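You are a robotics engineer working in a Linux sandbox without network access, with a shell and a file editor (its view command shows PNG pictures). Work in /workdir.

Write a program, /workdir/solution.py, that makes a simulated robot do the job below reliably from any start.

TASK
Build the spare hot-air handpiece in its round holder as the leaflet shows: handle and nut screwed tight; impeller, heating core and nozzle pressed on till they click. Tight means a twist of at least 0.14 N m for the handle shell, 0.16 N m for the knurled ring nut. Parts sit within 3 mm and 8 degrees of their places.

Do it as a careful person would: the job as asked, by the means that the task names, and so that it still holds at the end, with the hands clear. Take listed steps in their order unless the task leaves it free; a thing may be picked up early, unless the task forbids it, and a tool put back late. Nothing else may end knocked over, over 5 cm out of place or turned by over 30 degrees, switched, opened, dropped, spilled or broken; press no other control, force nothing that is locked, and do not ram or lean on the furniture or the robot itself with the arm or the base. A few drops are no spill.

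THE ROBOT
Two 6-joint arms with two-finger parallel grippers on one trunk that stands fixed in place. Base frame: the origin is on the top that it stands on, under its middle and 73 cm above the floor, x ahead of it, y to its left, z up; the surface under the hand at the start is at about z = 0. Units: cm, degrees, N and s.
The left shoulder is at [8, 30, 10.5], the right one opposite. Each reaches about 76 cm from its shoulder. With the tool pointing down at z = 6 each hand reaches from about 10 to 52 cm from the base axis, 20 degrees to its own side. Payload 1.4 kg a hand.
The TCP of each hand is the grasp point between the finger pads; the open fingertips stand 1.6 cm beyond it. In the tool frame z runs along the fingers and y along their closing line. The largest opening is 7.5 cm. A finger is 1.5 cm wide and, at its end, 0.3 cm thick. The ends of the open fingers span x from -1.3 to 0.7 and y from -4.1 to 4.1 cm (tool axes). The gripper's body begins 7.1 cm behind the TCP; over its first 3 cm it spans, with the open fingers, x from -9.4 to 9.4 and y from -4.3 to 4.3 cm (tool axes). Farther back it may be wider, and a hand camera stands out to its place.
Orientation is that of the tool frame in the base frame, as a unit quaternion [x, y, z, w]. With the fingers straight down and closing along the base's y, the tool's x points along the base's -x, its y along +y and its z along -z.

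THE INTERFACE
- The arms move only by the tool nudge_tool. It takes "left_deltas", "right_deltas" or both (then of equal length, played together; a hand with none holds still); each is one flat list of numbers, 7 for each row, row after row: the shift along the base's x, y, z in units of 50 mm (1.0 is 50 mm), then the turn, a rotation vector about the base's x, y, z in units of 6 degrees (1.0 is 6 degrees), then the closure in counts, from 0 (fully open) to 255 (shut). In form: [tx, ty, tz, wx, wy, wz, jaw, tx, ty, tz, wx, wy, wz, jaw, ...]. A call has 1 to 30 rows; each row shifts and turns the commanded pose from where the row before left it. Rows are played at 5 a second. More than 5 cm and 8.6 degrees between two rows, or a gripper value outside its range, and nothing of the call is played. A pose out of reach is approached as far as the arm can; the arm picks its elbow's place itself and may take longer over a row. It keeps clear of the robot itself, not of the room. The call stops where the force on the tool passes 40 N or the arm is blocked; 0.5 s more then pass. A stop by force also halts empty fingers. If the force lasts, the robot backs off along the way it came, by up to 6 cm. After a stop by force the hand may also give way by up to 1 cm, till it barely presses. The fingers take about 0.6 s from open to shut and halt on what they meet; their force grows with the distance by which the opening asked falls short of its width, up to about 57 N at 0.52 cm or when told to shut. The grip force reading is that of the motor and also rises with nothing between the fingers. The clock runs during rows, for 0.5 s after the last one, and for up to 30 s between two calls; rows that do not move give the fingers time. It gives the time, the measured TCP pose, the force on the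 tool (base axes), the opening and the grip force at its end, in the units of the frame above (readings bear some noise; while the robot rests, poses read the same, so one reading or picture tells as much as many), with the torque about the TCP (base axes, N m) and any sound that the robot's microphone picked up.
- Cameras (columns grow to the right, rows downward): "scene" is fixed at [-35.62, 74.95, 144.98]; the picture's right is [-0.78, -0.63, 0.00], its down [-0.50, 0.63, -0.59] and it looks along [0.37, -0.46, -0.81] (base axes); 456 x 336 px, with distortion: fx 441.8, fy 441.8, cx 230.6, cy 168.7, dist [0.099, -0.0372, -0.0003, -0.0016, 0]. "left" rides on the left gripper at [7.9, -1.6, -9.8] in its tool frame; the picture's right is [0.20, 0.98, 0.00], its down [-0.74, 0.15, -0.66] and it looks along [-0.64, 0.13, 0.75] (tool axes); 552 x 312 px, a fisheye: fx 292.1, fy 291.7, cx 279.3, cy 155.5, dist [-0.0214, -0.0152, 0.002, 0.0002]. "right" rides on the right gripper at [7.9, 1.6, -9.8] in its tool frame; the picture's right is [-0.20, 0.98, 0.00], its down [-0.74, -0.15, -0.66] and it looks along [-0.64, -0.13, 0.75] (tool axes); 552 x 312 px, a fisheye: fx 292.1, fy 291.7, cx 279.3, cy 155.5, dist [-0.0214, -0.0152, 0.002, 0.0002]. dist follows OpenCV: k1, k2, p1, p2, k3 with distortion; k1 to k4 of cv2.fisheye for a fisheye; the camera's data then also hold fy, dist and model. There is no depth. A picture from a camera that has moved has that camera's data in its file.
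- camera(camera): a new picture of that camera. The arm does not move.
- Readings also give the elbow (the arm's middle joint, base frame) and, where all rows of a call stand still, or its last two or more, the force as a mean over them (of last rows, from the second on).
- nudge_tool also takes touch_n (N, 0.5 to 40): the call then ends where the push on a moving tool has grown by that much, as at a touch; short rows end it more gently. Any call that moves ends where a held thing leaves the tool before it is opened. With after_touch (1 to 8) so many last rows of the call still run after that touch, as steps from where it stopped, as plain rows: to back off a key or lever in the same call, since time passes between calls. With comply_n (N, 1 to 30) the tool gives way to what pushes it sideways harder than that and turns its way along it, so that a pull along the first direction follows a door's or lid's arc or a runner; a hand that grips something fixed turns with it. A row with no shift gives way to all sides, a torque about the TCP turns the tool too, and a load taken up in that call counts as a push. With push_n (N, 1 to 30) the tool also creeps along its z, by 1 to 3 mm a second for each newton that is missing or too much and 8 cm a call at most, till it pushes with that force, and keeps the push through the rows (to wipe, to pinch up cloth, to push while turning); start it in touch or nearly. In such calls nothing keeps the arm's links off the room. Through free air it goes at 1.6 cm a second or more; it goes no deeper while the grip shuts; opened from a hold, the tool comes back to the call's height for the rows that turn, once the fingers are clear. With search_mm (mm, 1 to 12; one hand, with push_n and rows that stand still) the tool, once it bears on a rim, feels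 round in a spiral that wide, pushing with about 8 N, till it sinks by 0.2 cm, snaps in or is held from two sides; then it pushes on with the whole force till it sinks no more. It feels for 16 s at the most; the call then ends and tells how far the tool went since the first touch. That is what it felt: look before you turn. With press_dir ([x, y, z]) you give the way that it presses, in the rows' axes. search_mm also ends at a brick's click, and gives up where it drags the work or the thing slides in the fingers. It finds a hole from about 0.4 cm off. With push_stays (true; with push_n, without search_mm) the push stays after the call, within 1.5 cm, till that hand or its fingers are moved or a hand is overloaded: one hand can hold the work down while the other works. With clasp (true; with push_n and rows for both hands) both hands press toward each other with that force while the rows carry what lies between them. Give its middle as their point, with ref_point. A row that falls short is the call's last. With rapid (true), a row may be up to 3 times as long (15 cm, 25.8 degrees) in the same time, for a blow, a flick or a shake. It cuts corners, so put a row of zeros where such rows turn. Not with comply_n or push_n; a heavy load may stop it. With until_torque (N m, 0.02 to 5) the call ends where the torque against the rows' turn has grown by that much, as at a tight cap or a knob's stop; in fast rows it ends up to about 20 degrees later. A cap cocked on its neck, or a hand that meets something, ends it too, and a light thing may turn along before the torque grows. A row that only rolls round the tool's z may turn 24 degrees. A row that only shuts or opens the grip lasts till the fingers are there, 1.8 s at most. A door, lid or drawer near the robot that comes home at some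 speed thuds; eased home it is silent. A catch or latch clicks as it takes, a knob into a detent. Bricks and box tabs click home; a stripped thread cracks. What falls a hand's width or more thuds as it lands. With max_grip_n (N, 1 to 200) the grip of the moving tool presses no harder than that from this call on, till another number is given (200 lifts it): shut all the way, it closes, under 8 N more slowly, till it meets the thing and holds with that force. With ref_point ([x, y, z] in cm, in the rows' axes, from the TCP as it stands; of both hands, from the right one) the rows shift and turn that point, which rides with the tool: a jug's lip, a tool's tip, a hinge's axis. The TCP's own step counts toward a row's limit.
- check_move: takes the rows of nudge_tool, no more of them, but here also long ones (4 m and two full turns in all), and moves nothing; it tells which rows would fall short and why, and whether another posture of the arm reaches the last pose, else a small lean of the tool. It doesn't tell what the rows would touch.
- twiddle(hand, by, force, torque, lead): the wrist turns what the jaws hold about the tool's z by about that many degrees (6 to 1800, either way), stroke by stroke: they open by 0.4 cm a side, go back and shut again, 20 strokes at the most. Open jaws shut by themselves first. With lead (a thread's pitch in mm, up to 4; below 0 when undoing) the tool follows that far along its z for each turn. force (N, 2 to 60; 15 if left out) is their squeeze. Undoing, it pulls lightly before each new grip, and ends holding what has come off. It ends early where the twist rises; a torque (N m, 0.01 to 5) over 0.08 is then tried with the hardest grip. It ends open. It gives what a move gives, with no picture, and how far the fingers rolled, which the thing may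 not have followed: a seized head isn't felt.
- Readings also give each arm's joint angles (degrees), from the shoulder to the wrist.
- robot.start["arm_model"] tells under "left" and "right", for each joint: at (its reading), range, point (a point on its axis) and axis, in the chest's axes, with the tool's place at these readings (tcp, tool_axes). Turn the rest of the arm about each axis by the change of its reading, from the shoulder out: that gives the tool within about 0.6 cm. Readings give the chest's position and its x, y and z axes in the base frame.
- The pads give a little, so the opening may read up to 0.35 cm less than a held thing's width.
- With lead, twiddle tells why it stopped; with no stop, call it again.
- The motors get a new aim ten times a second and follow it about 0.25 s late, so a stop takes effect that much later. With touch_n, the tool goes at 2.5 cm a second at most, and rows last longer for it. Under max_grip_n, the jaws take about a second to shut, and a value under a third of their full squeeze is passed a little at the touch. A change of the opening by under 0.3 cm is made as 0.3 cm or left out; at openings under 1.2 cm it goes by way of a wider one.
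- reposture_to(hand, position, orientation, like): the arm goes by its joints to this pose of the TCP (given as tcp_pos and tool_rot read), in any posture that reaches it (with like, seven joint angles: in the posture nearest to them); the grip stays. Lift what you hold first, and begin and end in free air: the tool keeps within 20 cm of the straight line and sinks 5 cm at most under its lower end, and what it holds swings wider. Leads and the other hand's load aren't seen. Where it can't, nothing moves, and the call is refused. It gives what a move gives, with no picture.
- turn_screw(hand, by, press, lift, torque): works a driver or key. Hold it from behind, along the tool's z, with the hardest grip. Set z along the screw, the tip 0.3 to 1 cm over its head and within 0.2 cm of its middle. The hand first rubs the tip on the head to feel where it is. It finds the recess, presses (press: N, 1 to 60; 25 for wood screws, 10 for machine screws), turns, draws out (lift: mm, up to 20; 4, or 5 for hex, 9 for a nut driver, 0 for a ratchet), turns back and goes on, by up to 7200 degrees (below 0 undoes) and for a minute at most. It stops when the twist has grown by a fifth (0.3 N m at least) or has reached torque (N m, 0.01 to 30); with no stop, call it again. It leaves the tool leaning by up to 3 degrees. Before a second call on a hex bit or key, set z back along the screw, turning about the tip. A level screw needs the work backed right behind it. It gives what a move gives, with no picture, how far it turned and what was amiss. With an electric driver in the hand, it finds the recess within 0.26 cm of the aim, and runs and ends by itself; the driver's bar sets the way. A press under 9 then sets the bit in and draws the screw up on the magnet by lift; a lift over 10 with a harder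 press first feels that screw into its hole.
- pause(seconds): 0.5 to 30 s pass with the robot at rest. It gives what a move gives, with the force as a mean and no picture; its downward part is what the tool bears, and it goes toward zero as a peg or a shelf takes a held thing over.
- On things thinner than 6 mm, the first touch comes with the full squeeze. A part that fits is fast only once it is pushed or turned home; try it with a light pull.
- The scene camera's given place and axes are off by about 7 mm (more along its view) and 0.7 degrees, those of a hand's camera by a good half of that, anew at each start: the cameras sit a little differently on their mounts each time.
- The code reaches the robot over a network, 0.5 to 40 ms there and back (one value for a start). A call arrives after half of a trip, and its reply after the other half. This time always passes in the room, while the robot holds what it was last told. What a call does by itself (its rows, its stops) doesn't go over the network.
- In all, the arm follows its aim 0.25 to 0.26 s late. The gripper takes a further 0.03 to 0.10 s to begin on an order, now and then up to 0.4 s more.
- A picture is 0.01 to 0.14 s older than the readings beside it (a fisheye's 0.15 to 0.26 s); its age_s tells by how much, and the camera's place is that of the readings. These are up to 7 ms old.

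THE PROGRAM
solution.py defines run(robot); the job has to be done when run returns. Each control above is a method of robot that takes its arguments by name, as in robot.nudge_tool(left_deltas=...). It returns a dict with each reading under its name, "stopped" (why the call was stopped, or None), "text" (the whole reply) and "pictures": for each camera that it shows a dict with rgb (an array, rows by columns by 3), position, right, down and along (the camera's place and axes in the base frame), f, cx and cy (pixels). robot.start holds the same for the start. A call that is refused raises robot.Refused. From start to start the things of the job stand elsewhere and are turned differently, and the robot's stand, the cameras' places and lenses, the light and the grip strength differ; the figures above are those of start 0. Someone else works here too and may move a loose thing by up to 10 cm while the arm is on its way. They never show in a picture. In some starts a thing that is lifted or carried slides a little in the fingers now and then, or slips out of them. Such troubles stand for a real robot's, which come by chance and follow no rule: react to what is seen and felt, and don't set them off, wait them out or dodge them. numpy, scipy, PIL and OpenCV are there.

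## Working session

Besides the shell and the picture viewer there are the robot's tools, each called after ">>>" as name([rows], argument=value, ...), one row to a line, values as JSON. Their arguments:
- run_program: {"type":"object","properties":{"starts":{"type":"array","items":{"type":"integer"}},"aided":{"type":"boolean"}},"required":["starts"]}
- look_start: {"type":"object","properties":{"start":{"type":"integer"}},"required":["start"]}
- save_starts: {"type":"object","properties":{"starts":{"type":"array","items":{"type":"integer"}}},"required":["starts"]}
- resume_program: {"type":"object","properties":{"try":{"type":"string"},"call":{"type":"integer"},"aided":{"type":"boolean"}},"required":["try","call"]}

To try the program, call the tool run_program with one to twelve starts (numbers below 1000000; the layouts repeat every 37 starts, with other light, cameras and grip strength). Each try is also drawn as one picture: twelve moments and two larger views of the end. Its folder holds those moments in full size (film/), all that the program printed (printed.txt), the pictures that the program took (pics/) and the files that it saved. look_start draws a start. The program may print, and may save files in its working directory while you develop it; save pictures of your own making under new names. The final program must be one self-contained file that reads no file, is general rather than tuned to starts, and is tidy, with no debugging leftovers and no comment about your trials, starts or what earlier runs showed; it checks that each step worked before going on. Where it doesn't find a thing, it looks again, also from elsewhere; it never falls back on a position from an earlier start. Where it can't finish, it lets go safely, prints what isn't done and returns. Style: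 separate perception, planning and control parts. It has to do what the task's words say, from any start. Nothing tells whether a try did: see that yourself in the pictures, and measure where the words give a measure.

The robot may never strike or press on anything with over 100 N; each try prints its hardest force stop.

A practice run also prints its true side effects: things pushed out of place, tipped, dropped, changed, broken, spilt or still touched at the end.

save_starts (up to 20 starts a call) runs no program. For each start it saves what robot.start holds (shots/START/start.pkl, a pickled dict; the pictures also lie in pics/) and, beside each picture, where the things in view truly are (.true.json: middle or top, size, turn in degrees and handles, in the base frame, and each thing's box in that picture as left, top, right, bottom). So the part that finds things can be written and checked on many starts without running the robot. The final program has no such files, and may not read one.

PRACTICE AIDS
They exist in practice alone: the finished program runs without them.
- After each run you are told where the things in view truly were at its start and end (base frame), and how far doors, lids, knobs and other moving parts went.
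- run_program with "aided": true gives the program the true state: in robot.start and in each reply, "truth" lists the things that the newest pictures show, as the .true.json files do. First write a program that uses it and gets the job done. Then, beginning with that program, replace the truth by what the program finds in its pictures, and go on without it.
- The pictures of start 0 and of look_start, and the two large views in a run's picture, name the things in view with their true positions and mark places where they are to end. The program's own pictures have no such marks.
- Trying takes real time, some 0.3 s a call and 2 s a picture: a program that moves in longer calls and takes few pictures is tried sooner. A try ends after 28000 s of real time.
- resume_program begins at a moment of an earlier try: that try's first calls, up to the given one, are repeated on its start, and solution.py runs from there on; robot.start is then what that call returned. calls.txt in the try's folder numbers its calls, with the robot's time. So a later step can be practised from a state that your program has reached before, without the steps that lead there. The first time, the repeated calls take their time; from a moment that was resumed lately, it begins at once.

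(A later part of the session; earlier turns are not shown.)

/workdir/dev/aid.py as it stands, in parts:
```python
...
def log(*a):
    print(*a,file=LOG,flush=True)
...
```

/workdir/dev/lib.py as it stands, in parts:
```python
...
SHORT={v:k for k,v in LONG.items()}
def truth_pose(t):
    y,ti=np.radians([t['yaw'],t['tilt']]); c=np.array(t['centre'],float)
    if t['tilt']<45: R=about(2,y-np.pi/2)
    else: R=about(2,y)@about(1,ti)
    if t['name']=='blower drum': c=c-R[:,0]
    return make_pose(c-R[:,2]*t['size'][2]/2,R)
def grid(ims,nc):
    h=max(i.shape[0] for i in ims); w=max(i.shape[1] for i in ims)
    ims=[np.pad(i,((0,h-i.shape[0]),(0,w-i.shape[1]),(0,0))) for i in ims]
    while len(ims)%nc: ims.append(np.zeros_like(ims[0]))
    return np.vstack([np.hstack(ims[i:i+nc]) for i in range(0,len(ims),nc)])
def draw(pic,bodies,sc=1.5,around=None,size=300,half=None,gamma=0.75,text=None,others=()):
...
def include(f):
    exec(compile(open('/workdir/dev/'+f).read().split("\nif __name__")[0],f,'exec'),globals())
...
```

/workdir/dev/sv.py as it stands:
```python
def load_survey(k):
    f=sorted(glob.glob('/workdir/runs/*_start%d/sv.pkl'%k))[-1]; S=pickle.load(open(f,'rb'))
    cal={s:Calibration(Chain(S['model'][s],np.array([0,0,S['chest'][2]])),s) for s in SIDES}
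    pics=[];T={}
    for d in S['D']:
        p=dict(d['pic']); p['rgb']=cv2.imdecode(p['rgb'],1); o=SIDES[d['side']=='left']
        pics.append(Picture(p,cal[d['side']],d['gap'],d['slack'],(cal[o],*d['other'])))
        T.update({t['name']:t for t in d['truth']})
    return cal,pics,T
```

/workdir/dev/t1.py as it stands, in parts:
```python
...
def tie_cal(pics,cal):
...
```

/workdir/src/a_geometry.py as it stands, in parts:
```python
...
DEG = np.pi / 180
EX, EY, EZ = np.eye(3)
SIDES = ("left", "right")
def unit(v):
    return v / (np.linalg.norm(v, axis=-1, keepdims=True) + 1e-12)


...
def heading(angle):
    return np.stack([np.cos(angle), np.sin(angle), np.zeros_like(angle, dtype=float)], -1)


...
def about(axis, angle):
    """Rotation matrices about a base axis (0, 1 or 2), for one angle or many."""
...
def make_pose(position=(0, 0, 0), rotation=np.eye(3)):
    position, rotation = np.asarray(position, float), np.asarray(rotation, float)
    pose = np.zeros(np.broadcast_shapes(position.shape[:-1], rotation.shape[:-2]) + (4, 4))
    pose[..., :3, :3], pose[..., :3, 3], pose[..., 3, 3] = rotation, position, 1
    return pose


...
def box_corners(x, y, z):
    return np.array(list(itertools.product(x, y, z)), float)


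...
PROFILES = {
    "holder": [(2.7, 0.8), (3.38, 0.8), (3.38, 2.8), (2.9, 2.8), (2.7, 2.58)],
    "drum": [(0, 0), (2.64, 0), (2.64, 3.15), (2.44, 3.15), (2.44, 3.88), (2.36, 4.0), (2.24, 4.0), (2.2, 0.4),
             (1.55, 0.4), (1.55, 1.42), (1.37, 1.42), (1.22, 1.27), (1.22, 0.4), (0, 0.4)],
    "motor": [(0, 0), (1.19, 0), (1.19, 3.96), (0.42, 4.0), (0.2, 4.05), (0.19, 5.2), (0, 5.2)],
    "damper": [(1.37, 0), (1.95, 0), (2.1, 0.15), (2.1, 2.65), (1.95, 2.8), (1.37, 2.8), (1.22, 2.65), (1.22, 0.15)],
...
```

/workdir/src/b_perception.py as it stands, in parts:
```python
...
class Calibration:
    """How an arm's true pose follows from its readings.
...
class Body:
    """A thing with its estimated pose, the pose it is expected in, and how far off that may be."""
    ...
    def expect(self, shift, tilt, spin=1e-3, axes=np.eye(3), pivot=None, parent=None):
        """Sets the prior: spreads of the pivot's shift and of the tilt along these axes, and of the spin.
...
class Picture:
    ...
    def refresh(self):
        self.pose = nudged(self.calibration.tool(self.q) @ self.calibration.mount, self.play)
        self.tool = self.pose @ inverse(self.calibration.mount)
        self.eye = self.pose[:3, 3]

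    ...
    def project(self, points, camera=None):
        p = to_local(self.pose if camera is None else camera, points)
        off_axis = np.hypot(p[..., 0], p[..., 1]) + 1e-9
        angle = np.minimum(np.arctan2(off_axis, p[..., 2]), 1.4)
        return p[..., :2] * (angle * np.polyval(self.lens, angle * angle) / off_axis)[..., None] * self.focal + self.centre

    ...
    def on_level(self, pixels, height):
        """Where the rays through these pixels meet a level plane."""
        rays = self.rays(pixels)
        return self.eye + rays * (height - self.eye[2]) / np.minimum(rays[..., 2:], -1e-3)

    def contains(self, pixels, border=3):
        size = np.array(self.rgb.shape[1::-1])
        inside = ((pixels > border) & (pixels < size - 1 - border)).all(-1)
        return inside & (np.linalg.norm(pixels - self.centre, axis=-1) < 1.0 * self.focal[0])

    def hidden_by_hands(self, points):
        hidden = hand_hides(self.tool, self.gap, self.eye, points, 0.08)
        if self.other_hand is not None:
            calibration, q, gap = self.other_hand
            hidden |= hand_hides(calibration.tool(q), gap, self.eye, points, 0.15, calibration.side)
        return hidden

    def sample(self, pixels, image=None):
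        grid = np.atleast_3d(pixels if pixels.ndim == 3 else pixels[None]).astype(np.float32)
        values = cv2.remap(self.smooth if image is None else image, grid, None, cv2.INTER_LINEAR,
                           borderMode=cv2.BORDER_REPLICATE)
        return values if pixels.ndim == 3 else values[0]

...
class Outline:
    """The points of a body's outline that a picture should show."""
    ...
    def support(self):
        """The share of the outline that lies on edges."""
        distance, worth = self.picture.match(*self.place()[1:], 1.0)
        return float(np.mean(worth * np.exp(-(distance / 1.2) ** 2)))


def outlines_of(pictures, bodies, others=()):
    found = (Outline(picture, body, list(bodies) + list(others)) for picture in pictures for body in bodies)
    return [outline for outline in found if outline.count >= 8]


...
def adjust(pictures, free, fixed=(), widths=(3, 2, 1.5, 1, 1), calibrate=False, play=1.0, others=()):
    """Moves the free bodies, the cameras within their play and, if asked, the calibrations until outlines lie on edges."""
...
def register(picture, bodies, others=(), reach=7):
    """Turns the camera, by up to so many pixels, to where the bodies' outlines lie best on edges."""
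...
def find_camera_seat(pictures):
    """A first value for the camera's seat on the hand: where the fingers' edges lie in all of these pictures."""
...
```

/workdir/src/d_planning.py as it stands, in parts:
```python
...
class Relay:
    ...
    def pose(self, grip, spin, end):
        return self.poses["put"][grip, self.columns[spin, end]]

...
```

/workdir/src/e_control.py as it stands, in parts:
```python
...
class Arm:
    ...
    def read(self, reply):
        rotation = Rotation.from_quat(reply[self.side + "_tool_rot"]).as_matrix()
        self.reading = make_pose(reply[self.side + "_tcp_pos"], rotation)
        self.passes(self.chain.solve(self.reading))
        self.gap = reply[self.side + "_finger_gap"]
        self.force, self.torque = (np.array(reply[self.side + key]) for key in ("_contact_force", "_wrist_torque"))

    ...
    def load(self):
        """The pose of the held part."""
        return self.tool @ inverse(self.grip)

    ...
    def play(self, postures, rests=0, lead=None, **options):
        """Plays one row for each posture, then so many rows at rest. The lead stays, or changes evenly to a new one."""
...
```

View /workdir/view/a.png

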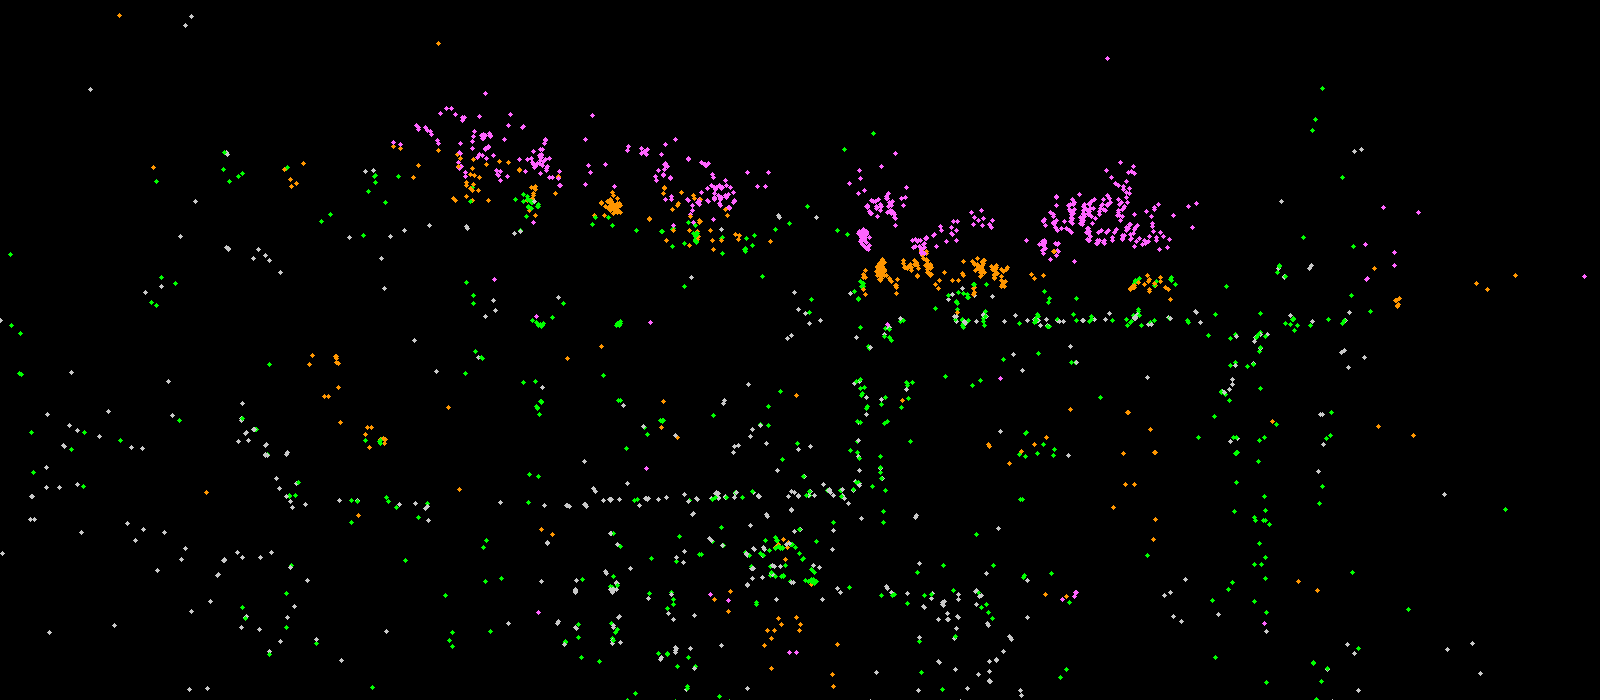

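```bash
cd /workdir; export OMP_NUM_THREADS=1 OPENBLAS_NUM_THREADS=1
cat >> dev/sv.py <<'E'
KS=[0,1,2,3,4,5,7,8,10,12,14,16]
def true_bodies(T):
    B=[Body(SHORT[n],truth_pose(t)).expect([.04,.04,.01 if t['tilt']<45 else .05],(0.01 if t['tilt']<45 else 0.5)*DEG) for n,t in T.items() if n in SHORT]
    c=T['scrap tray']['centre']
    return B+[Body('holder',make_pose((c[0]+6.5,c[1]+40.5,0),about(2,np.pi))).expect([.3,.3,.01],.01*DEG,2*DEG)]
def load_ref(k):
    cal,pics,T=load_survey(k); v,pl,poses=pickle.load(open('/workdir/dev/ref%d.pkl'%k,'rb'))
    for s in SIDES: cal[s].values=v[s]
    for p,x in zip(pics,pl): p.play=x; p.refresh()
    return cal,pics,{n:Body(n,p) for n,p in poses.items()}
def cal_error(pics,ref,B):
    """per picture: error (cm) of where the parts seem to be, and after removing the common rigid part"""
    A=[];Bp=[]
    for p,r in zip(pics,ref):
        X=np.array([b.middle for b in B.values()]); u=r.project(X); ok=r.contains(u)&(np.linalg.norm(X-r.eye,axis=1)<45)
        for x,uu in zip(X[ok],u[ok]): A.append(p.on_level(uu,x[2])); Bp.append(x)
    A,Bp=np.array(A),np.array(Bp); M=np.c_[Bp[:,:2],np.ones(len(A))]; fit=M@np.linalg.lstsq(M,A[:,:2],rcond=None)[0]
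    e=np.linalg.norm(A[:,:2]-fit,axis=1)
    return 'abs %.2f rel med %.2f p90 %.2f max %.2f'%(np.linalg.norm(A-Bp,axis=1).mean(),np.median(e),np.percentile(e,90),e.max())
E
cat > dev/t2.py <<'E'
exec(open('/workdir/dev/lib.py').read()); include('t1.py')
import copy
for k in map(int,sys.argv[1:]):
    cal,pics,T=load_survey(k)
    for s in SIDES: find_camera_seat([p for p in pics if p.calibration.side==s])
    tie_cal(pics,cal); before=[copy.copy(p) for p in pics]; B=true_bodies(T); t=time.time()
    # centre-wise registration to the truth, then edges
    for it in range(2):
        tgt=[]
        for p in pics:
            n=sum(o.count for o in outlines_of([p],B))
            if n>120: register(p,B,reach=14); tgt.append((p,p.pose.copy())); p.play[:]=0; p.refresh()
        C=list(cal.values()); sp=np.tile(Calibration.SPREAD[:11],2); X=np.array([b.middle for b in B])
        U=[(p,X[ok],p.project(X[ok],pose)) for p,pose in tgt for ok in [p.contains(p.project(X))&(np.linalg.norm(X-p.eye,axis=1)<50)]]
        def res(x):
            for c,v in zip(C,x.reshape(2,-1)): c.values[:11]=v
            [p.refresh() for p in pics]
            return np.r_[np.concatenate([(p.project(x_)-u).ravel()/3 for p,x_,u in U]),x/sp]
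        least_squares(res,np.r_[C[0].values[:11],C[1].values[:11]],x_scale=sp,loss='cauchy',max_nfev=15)
    adjust(pics,B,widths=(4,3,2,1.5,1,1,1,1),calibrate=True,play=2)
    pickle.dump(({s:cal[s].values for s in SIDES},[p.play for p in pics],{b.name:b.pose for b in B}),open('dev/ref%d.pkl'%k,'wb'))
    print(k,'t%.0f'%(time.time()-t),cal_error(before,pics,{b.name:b for b in B}),'sup %.2f'%np.median([o.support() for o in outlines_of(pics,B)]),*[np.r_[c.values[:6]/DEG,c.values[6:9],c.values[9:11]/DEG].round(1) for c in cal.values()],B[-1].foot,flush=True)
E
(python3 dev/t2.py 0 1 2 3 4 5 > /tmp/a.txt &  python3 dev/t2.py 7 8 10 12 14 16 > /tmp/b.txt; wait); cat /tmp/a.txt /tmp/b.txt | sed 's/  */ /g'
python3 -c "
import pickle,numpy as np; np.set_printoptions(precision=1,suppress=True)
v=pickle.load(open('runs/006_start1/ba.pkl','rb'))[0]
for c in v.values(): print(np.degrees(c[:6]),c[6:9],np.degrees(c[9:11]))"
```

```text
0 t10 abs 0.60 rel med 0.26 p90 0.51 max 1.38 sup 0.71 [ 0.6 -0.4 0.6 0.8 -1.1 1.4 0.6 0.2 -0. 0.2 -0.9] [ 0.1 -0.3 0.2 -0.7 -0.3 -2. -0. -0.1 0.1 -0.1 -0.7] [33. -6. -0.01]
1 t9 abs 0.79 rel med 0.15 p90 0.38 max 0.58 sup 0.71 [ 0.1 -0.4 0.7 2.3 -0.3 -2.8 1.4 -0. -0. 0.1 -0.7] [ 0.7 -0.2 0.3 -0.9 -2.4 0.1 -0. 0.2 -0.1 0.1 -1. ] [33. 4.01 -0.01]
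2 t9 abs 0.52 rel med 0.17 p90 0.32 max 0.83 sup 0.72 [-0.2 -0.6 0. -1.6 0.5 -3.5 -0.6 -0.1 0.2 0. -0.3] [-0.4 -0.5 -0.6 0.1 0.2 1.6 -0.1 0.3 -0.2 -0.1 -1. ] [32.99 24.01 -0.01]
3 t11 abs 1.54 rel med 0.21 p90 0.48 max 0.76 sup 0.68 [-0.3 -0.3 0.8 4.6 1.2 -2.5 2.2 -0.1 -0.2 0.3 -0.8] [ 0.1 0. 1. -2.5 -0.7 -1.3 -0.4 -0.1 0.6 -0.2 -1.1] [32.97 14.02 -0.02]
4 t9 abs 0.77 rel med 0.19 p90 0.36 max 0.53 sup 0.72 [-0.2 -1.4 0.3 1. 1.3 3.9 0.6 0.1 0.1 -0.1 0.1] [-0.3 -0.5 0.4 2.7 0.6 2.5 1.3 0.2 -0.2 -0.1 -0.8] [33.02 33.99 0.01]
5 t11 abs 1.28 rel med 0.21 p90 0.50 max 1.06 sup 0.76 [ 0.1 -0.1 1.6 2.4 0.1 -0.8 1.8 0.1 0.4 0.4 -1.4] [-0.2 -0.2 -0.1 1. 1. -1. 0.5 -0.2 -0.1 -0.1 -0.7] [32.99 4. -0.01]
7 t10 abs 1.27 rel med 0.18 p90 0.32 max 0.50 sup 0.75 [ 0.4 -0.7 0.6 3.8 -0.7 -1.6 1.8 -0.1 -0. 0.2 -0.3] [ 0.4 0.7 -0.2 -1.2 -2. 1.5 -0.3 0.4 0. 0.1 -1.2] [33.01 24. -0.01]
8 t10 abs 1.16 rel med 0.13 p90 0.30 max 0.57 sup 0.66 [ 0.3 0.1 0.8 1.5 -1.6 0.8 1.2 0.4 0.2 0.3 -1. ] [-0.5 0.1 0.9 0.8 1.8 1. 0.9 -0.3 0.3 -0.2 -0.9] [33. 24. -0.02]
10 t10 abs 0.37 rel med 0.15 p90 0.31 max 0.74 sup 0.70 [ 0.3 0. 0.1 -1.5 -0.8 1.8 -0.4 0.2 -0. 0.2 -1.2] [-0.2 -0.1 -0.1 -1.2 0.8 -2. -0.5 -0.3 0.2 -0. -0.5] [32.98 -5.99 -0.01]
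12 t10 abs 0.39 rel med 0.13 p90 0.26 max 0.45 sup 0.69 [-0. 0.9 -0.1 -0.9 0.4 1.7 -0.1 0.1 0.2 0.1 -1.5] [ 0.1 0.4 -0.4 -2.6 -0.8 0.6 -0.9 0.2 -0.1 0.1 -1.3] [32.98 4.01 -0.01]
14 t10 abs 0.59 rel med 0.24 p90 0.46 max 0.85 sup 0.74 [-0.6 -0.3 0.1 -0.5 2.6 -0.7 0.1 -0.3 0. 0.1 -1.2] [-0.8 -0.5 0.1 -1.4 2.3 0.8 -0.4 -0.2 0.1 -0.1 -0.6] [32.99 -6.02 -0.01]
16 t11 abs 1.27 rel med 0.27 p90 0.64 max 1.19 sup 0.70 [ 1.3 -0.3 0.8 0.8 -3.7 -1.6 0.9 0.3 0.3 0.1 -0.8] [-0.3 -0.2 0.5 1.1 0.3 2.8 1. 0.1 0. -0.3 -0.9] [ 28.01 -11. -0.01]
[-0.1  0.  -0.1  2.7 -0.3 -2.6] [ 1.3  0.1 -0.2] [ 0.2 -0.8]
[ 0.9  0.1  0.  -0.7 -2.6 -0.3] [-0.1  0.1 -0.2] [ 0.2 -1.1]
```

```bash
cd /workdir; export OMP_NUM_THREADS=1 OPENBLAS_NUM_THREADS=1
cat > dev/t3.py <<'E'
exec(open('/workdir/dev/lib.py').read()); include('sv.py')
def inner(shape,n=150):
    g=np.random.default_rng(0); cells=np.argwhere(shape.solid); r=cells[:,1]*shape.CELL; h=(cells[:,0]-5)*shape.CELL
    i=g.choice(len(r),n,p=(r+.05)/(r+.05).sum()); return r[i,None]*heading(g.uniform(0,7,n))+h[i,None]*EZ
rows=[];R={}
for k in KS:
    cal,pics,B=load_ref(k); tiles=[]
    for s in SIDES:
        G=box_corners(np.arange(10,46,1.),np.arange(-40,60,1.),[0]); M=[];Wd=[]
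        for p in pics:
            if p.calibration.side!=s: continue
            u=p.project(G); ok=p.contains(u)&~p.hidden_by_hands(G)&(np.linalg.norm(G-p.eye,axis=1)<45); c=p.sample(u[ok])
            m=c[(c[:,1]>1.25*c[:,0])&(c[:,1]>1.1*c[:,2])]; w=c[(c[:,0]>1.15*c[:,1])&(c[:,0]<1.5*c[:,1])&(c[:,1]>1.15*c[:,2])]
            if len(m)>60: M.append(np.median(m,0))
            if len(w)>60: Wd.append(np.median(w,0))
        print(k,s,'mat',np.median(M,0).round(),'sd',np.log(M).std(0),'wood',np.median(Wd,0).round(),np.log(Wd).std(0))
    for n,b in B.items():
        v=[(np.linalg.norm(b.middle-p.eye)+30*abs(unit(b.middle-p.eye)[2]+.85)-40*o.count/max(o.possible,1),i) for i,p in enumerate(pics) for o in [Outline(p,b,B.values())] if o.count>10]
        p=pics[min(v)[1]]; R[k,n]=draw(p,[],around=b.middle,half=b.shape.reach*1.15,size=100,gamma=1)
names=list(PROFILES)
cv2.imwrite('view/a.png',grid([R[k,n] for k in KS for n in names],15))
E
python3 dev/t3.py
```

```text
0 left mat [ 82. 117.  87.] sd [0.15 0.15 0.15] wood [146. 104.  68.] [0.09 0.1  0.11]Traceback (most recent call last):
  File "/workdir/dev/t3.py", line 12, in <module>
    u=p.project(G); ok=p.contains(u)&~p.hidden_by_hands(G)&(np.linalg.norm(G-p.eye,axis=1)<45); c=p.sample(u[ok])
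                                                                                                  ~~~~~~~~^^^^^^^
  File "/workdir/src/b_perception.py", line 168, in sample
    values = cv2.remap(self.smooth if image is None else image, grid, None, cv2.INTER_LINEAR,
                       borderMode=cv2.BORDER_REPLICATE)
cv2.error: OpenCV(4.12.0) /io/opencv/modules/imgproc/src/imgwarp.cpp:1703: error: (-215:Assertion failed) !_map1.empty() in function 'remap'
```

View /workdir/view/a.png

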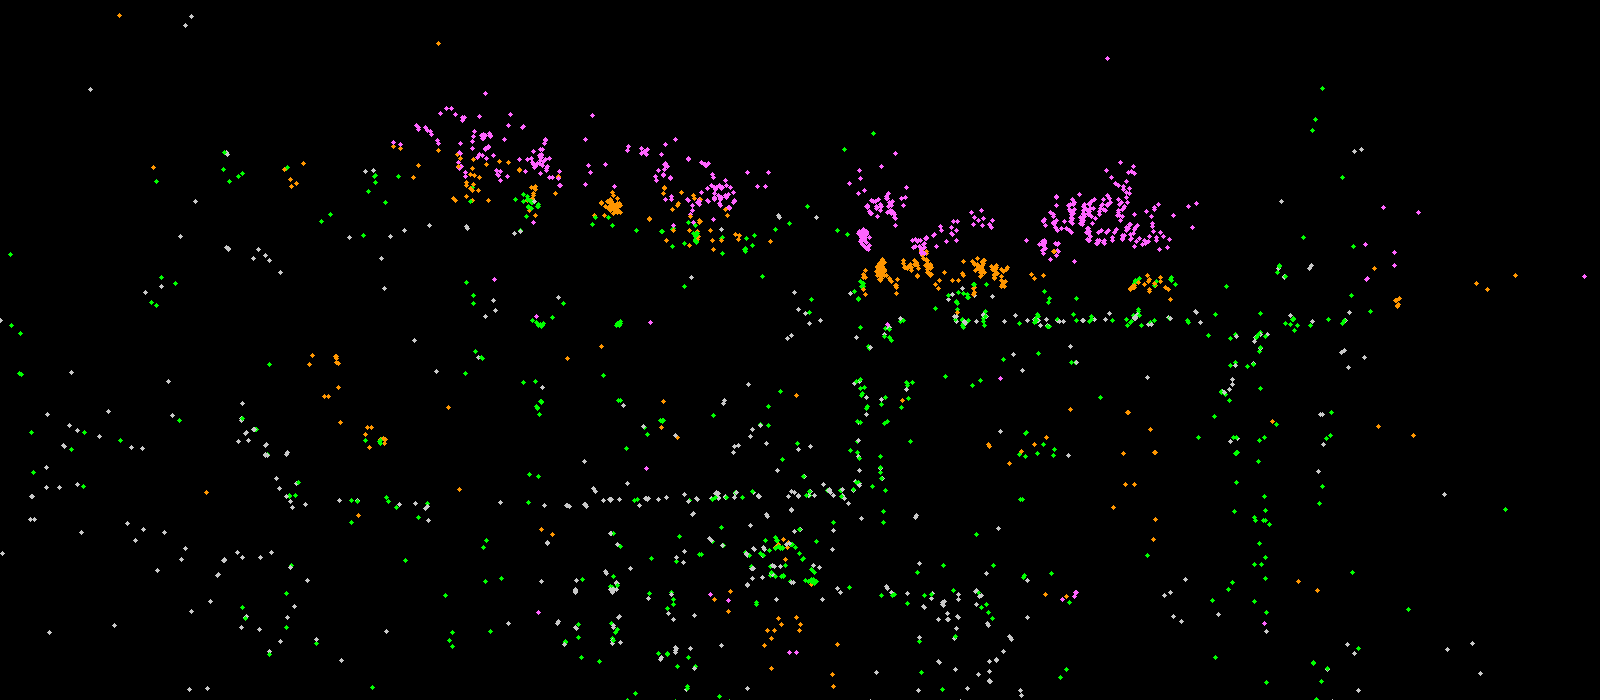

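```bash
cd /workdir; export OMP_NUM_THREADS=1 OPENBLAS_NUM_THREADS=1
sed -i 's/c=p.sample(u\[ok\])/c=p.sample(u)[ok]/' dev/t3.py; python3 dev/t3.py
```

```text
0 left mat [ 82. 117.  87.] sd [0.15 0.15 0.15] wood [146. 104.  68.] [0.09 0.1  0.11]
0 right mat [ 84. 128. 101.] sd [0.08 0.08 0.08] wood [154. 122.  85.] [0.14 0.15 0.14]
1 left mat [108. 155. 120.] sd [0.14 0.13 0.13] wood [184. 140.  93.] [0.1  0.11 0.12]
1 right mat [ 96. 145. 115.] sd [0.13 0.13 0.13] wood [181. 145. 102.] [0.11 0.11 0.11]
2 left mat [ 83. 126.  99.] sd [0.14 0.14 0.14] wood [152. 118.  83.] [0.13 0.14 0.19]
2 right mat [ 89. 137. 109.] sd [0.07 0.08 0.08] wood [162. 128.  91.] [0.08 0.09 0.1 ]
3 left mat [ 99. 144. 113.] sd [0.12 0.12 0.12] wood [177. 134.  93.] [0.15 0.16 0.16]
3 right mat [ 93. 138. 109.] sd [0.11 0.1  0.11] wood [176. 135.  95.] [0.1  0.12 0.13]
4 left mat [ 90. 135. 107.] sd [0.12 0.12 0.12] wood [159. 123.  86.] [0.11 0.12 0.12]
4 right mat [110. 167. 134.] sd [0.04 0.04 0.04] wood [180. 142. 100.] [0.12 0.14 0.13]
5 left mat [ 86. 124.  97.] sd [0.15 0.14 0.14] wood [148. 108.  74.] [0.12 0.13 0.13]
5 right mat [ 85. 118.  89.] sd [0.11 0.12 0.12] wood [158. 113.  77.] [0.07 0.08 0.09]
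7 left mat [100. 158. 135.] sd [0.15 0.15 0.16] wood [163. 132.  99.] [0.15 0.16 0.16]
7 right mat [112. 171. 142.] sd [0.03 0.03 0.03] wood [207. 165. 121.] [0.1  0.1  0.11]
8 left mat [ 95. 141. 108.] sd [0.14 0.13 0.13] wood [163. 125.  85.] [0.12 0.13 0.13]
8 right mat [ 84. 127. 101.] sd [0.07 0.06 0.07] wood [148. 116.  85.] [0.09 0.09 0.1 ]
10 left mat [ 95. 146. 119.] sd [0.15 0.15 0.15] wood [158. 124.  91.] [0.11 0.13 0.13]
10 right mat [ 90. 136. 109.] sd [0.1 0.1 0.1] wood [172. 135.  97.] [0.09 0.1  0.11]
12 left mat [106. 157. 128.] sd [0.12 0.12 0.12] wood [177. 136.  97.] [0.11 0.12 0.12]
12 right mat [135. 204. 172.] sd [0.11 0.11 0.11] wood [228. 184. 139.] [0.09 0.1  0.1 ]
14 left mat [111. 166. 138.] sd [0.15 0.14 0.15] wood [203. 158. 114.] [0.07 0.07 0.07]
14 right mat [106. 152. 122.] sd [0.1  0.09 0.1 ] wood [184. 141.  99.] [0.12 0.13 0.17]
16 left mat [100. 167. 150.] sd [0.16 0.15 0.15] wood [139. 118.  94.] [0.1  0.11 0.1 ]
16 right mat [ 97. 149. 128.] sd [0.05 0.05 0.05] wood [162. 129.  97.] [0.08 0.09 0.08]
```

View /workdir/view/a.png

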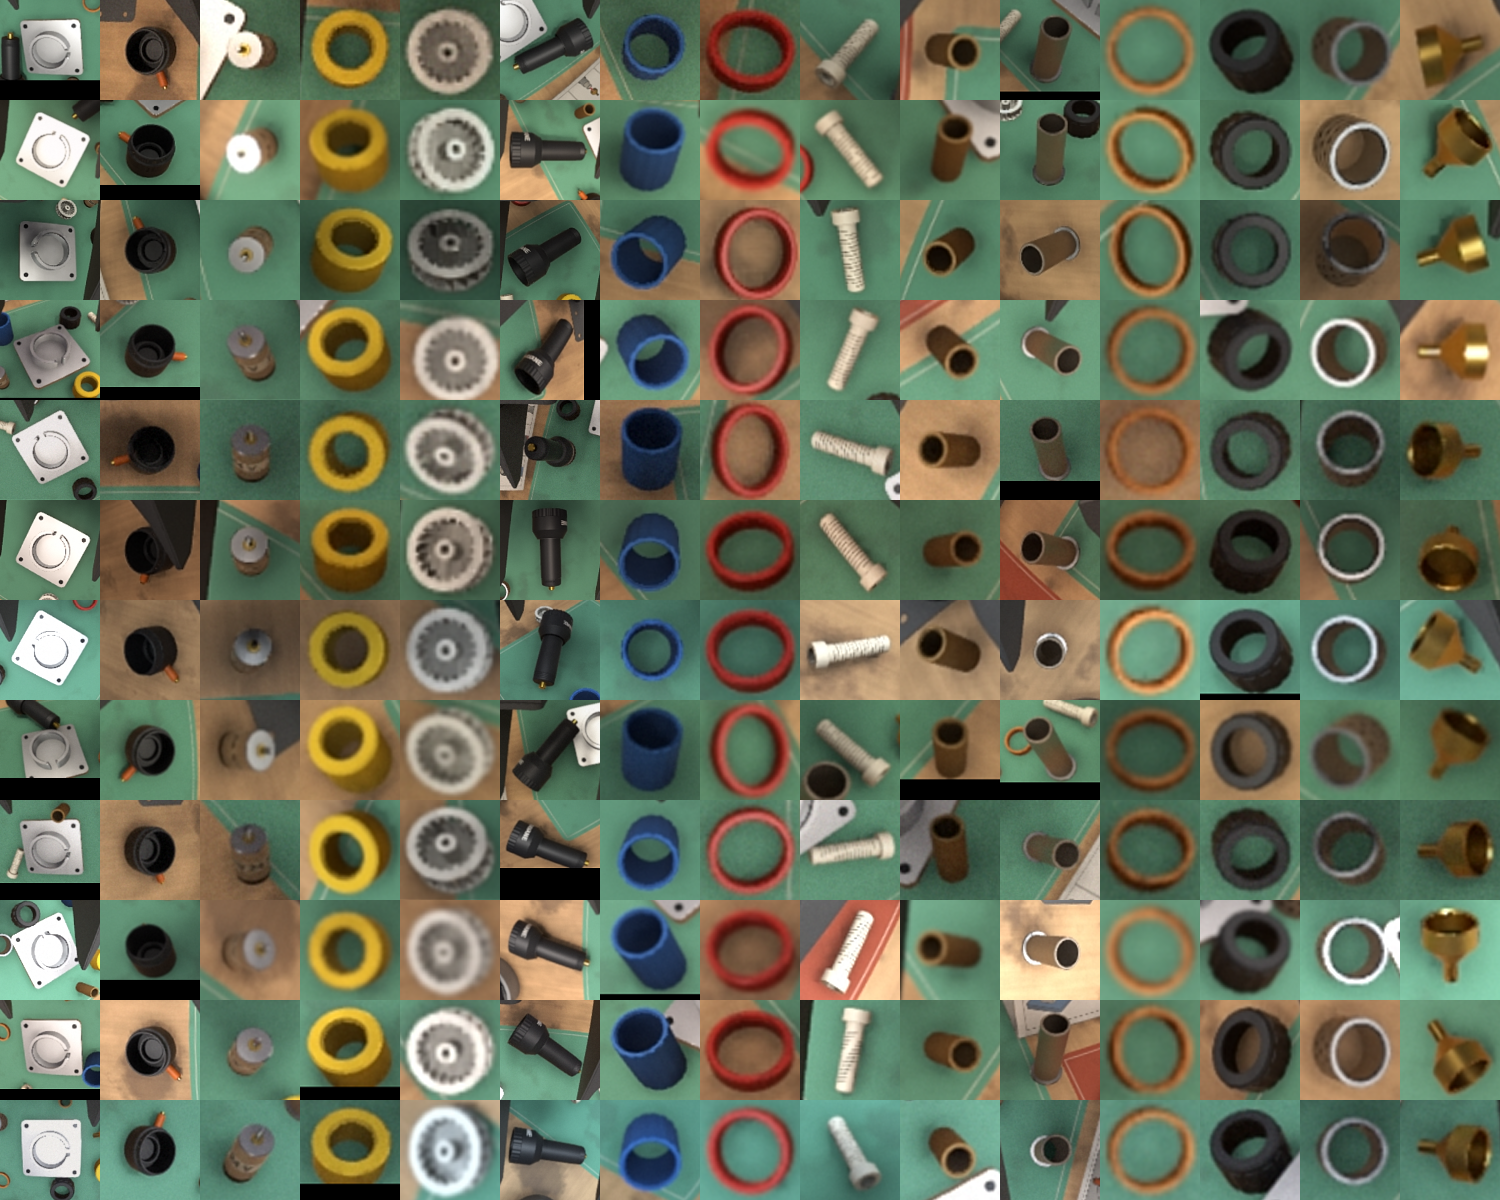

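```bash
cd /workdir; export OMP_NUM_THREADS=1 OPENBLAS_NUM_THREADS=1
python3 - <<'E'
exec(open('/workdir/dev/lib.py').read()); include('sv.py')
S={}
for k in (4,14,16,7,3):
    f=sorted(glob.glob('/workdir/runs/*_start%d/sv.pkl'%k))[-1]; D=pickle.load(open(f,'rb'))['D']
    L={(tuple(t['centre']),tuple(t['size']),t['yaw'],t['tilt']) for d in D for t in d['truth'] if t['name']=='leaflet'}; print(k,L)
    if k==4:
        O={t['name']:(t['centre'],t['size']) for d in D for t in d['truth'] if t['name'] not in SHORT}
        for n,v in O.items(): print('  ',n,v)
E
```

```text
4 {((49.6, -17.1, 13.3), (42.0, 19.3, 26.5), -89.0, 0)}
   orange back cover ([19.5, -27.5, 3.4], [5.6, 12.6, 1.6])
   green round cell ([19.8, -49.6, 3.7], [1.8, 1.8, 6.5])
   new blue charging board ([23.0, -17.5, 1.8], [4.4, 1.9, 0.9])
   white rest block ([23.0, -17.5, 0.7], [6.0, 3.6, 1.4])
   scrap tray ([26.5, -6.5, 0.9], [10.0, 8.0, 1.8])
   leaflet ([49.6, -17.1, 13.3], [42.0, 19.3, 26.5])
14 {((49.4, -57.0, 13.3), (42.0, 19.3, 26.5), -90.0, 0), ((59.6, -9.7, 13.3), (42.0, 19.3, 26.5), -91.0, 0)}
16 {((53.9, -16.2, 13.3), (42.0, 19.3, 26.5), -91.0, 0), ((44.4, -62.0, 13.3), (42.0, 19.3, 26.5), -90.0, 0)}
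7 {((49.4, -27.0, 13.3), (42.0, 19.3, 26.5), -90.0, 0)}
3 {((49.4, -37.0, 13.3), (42.0, 19.3, 26.5), -90.0, 0), ((59.7, 21.8, 13.3), (42.0, 19.3, 26.5), -85.0, 0)}
```

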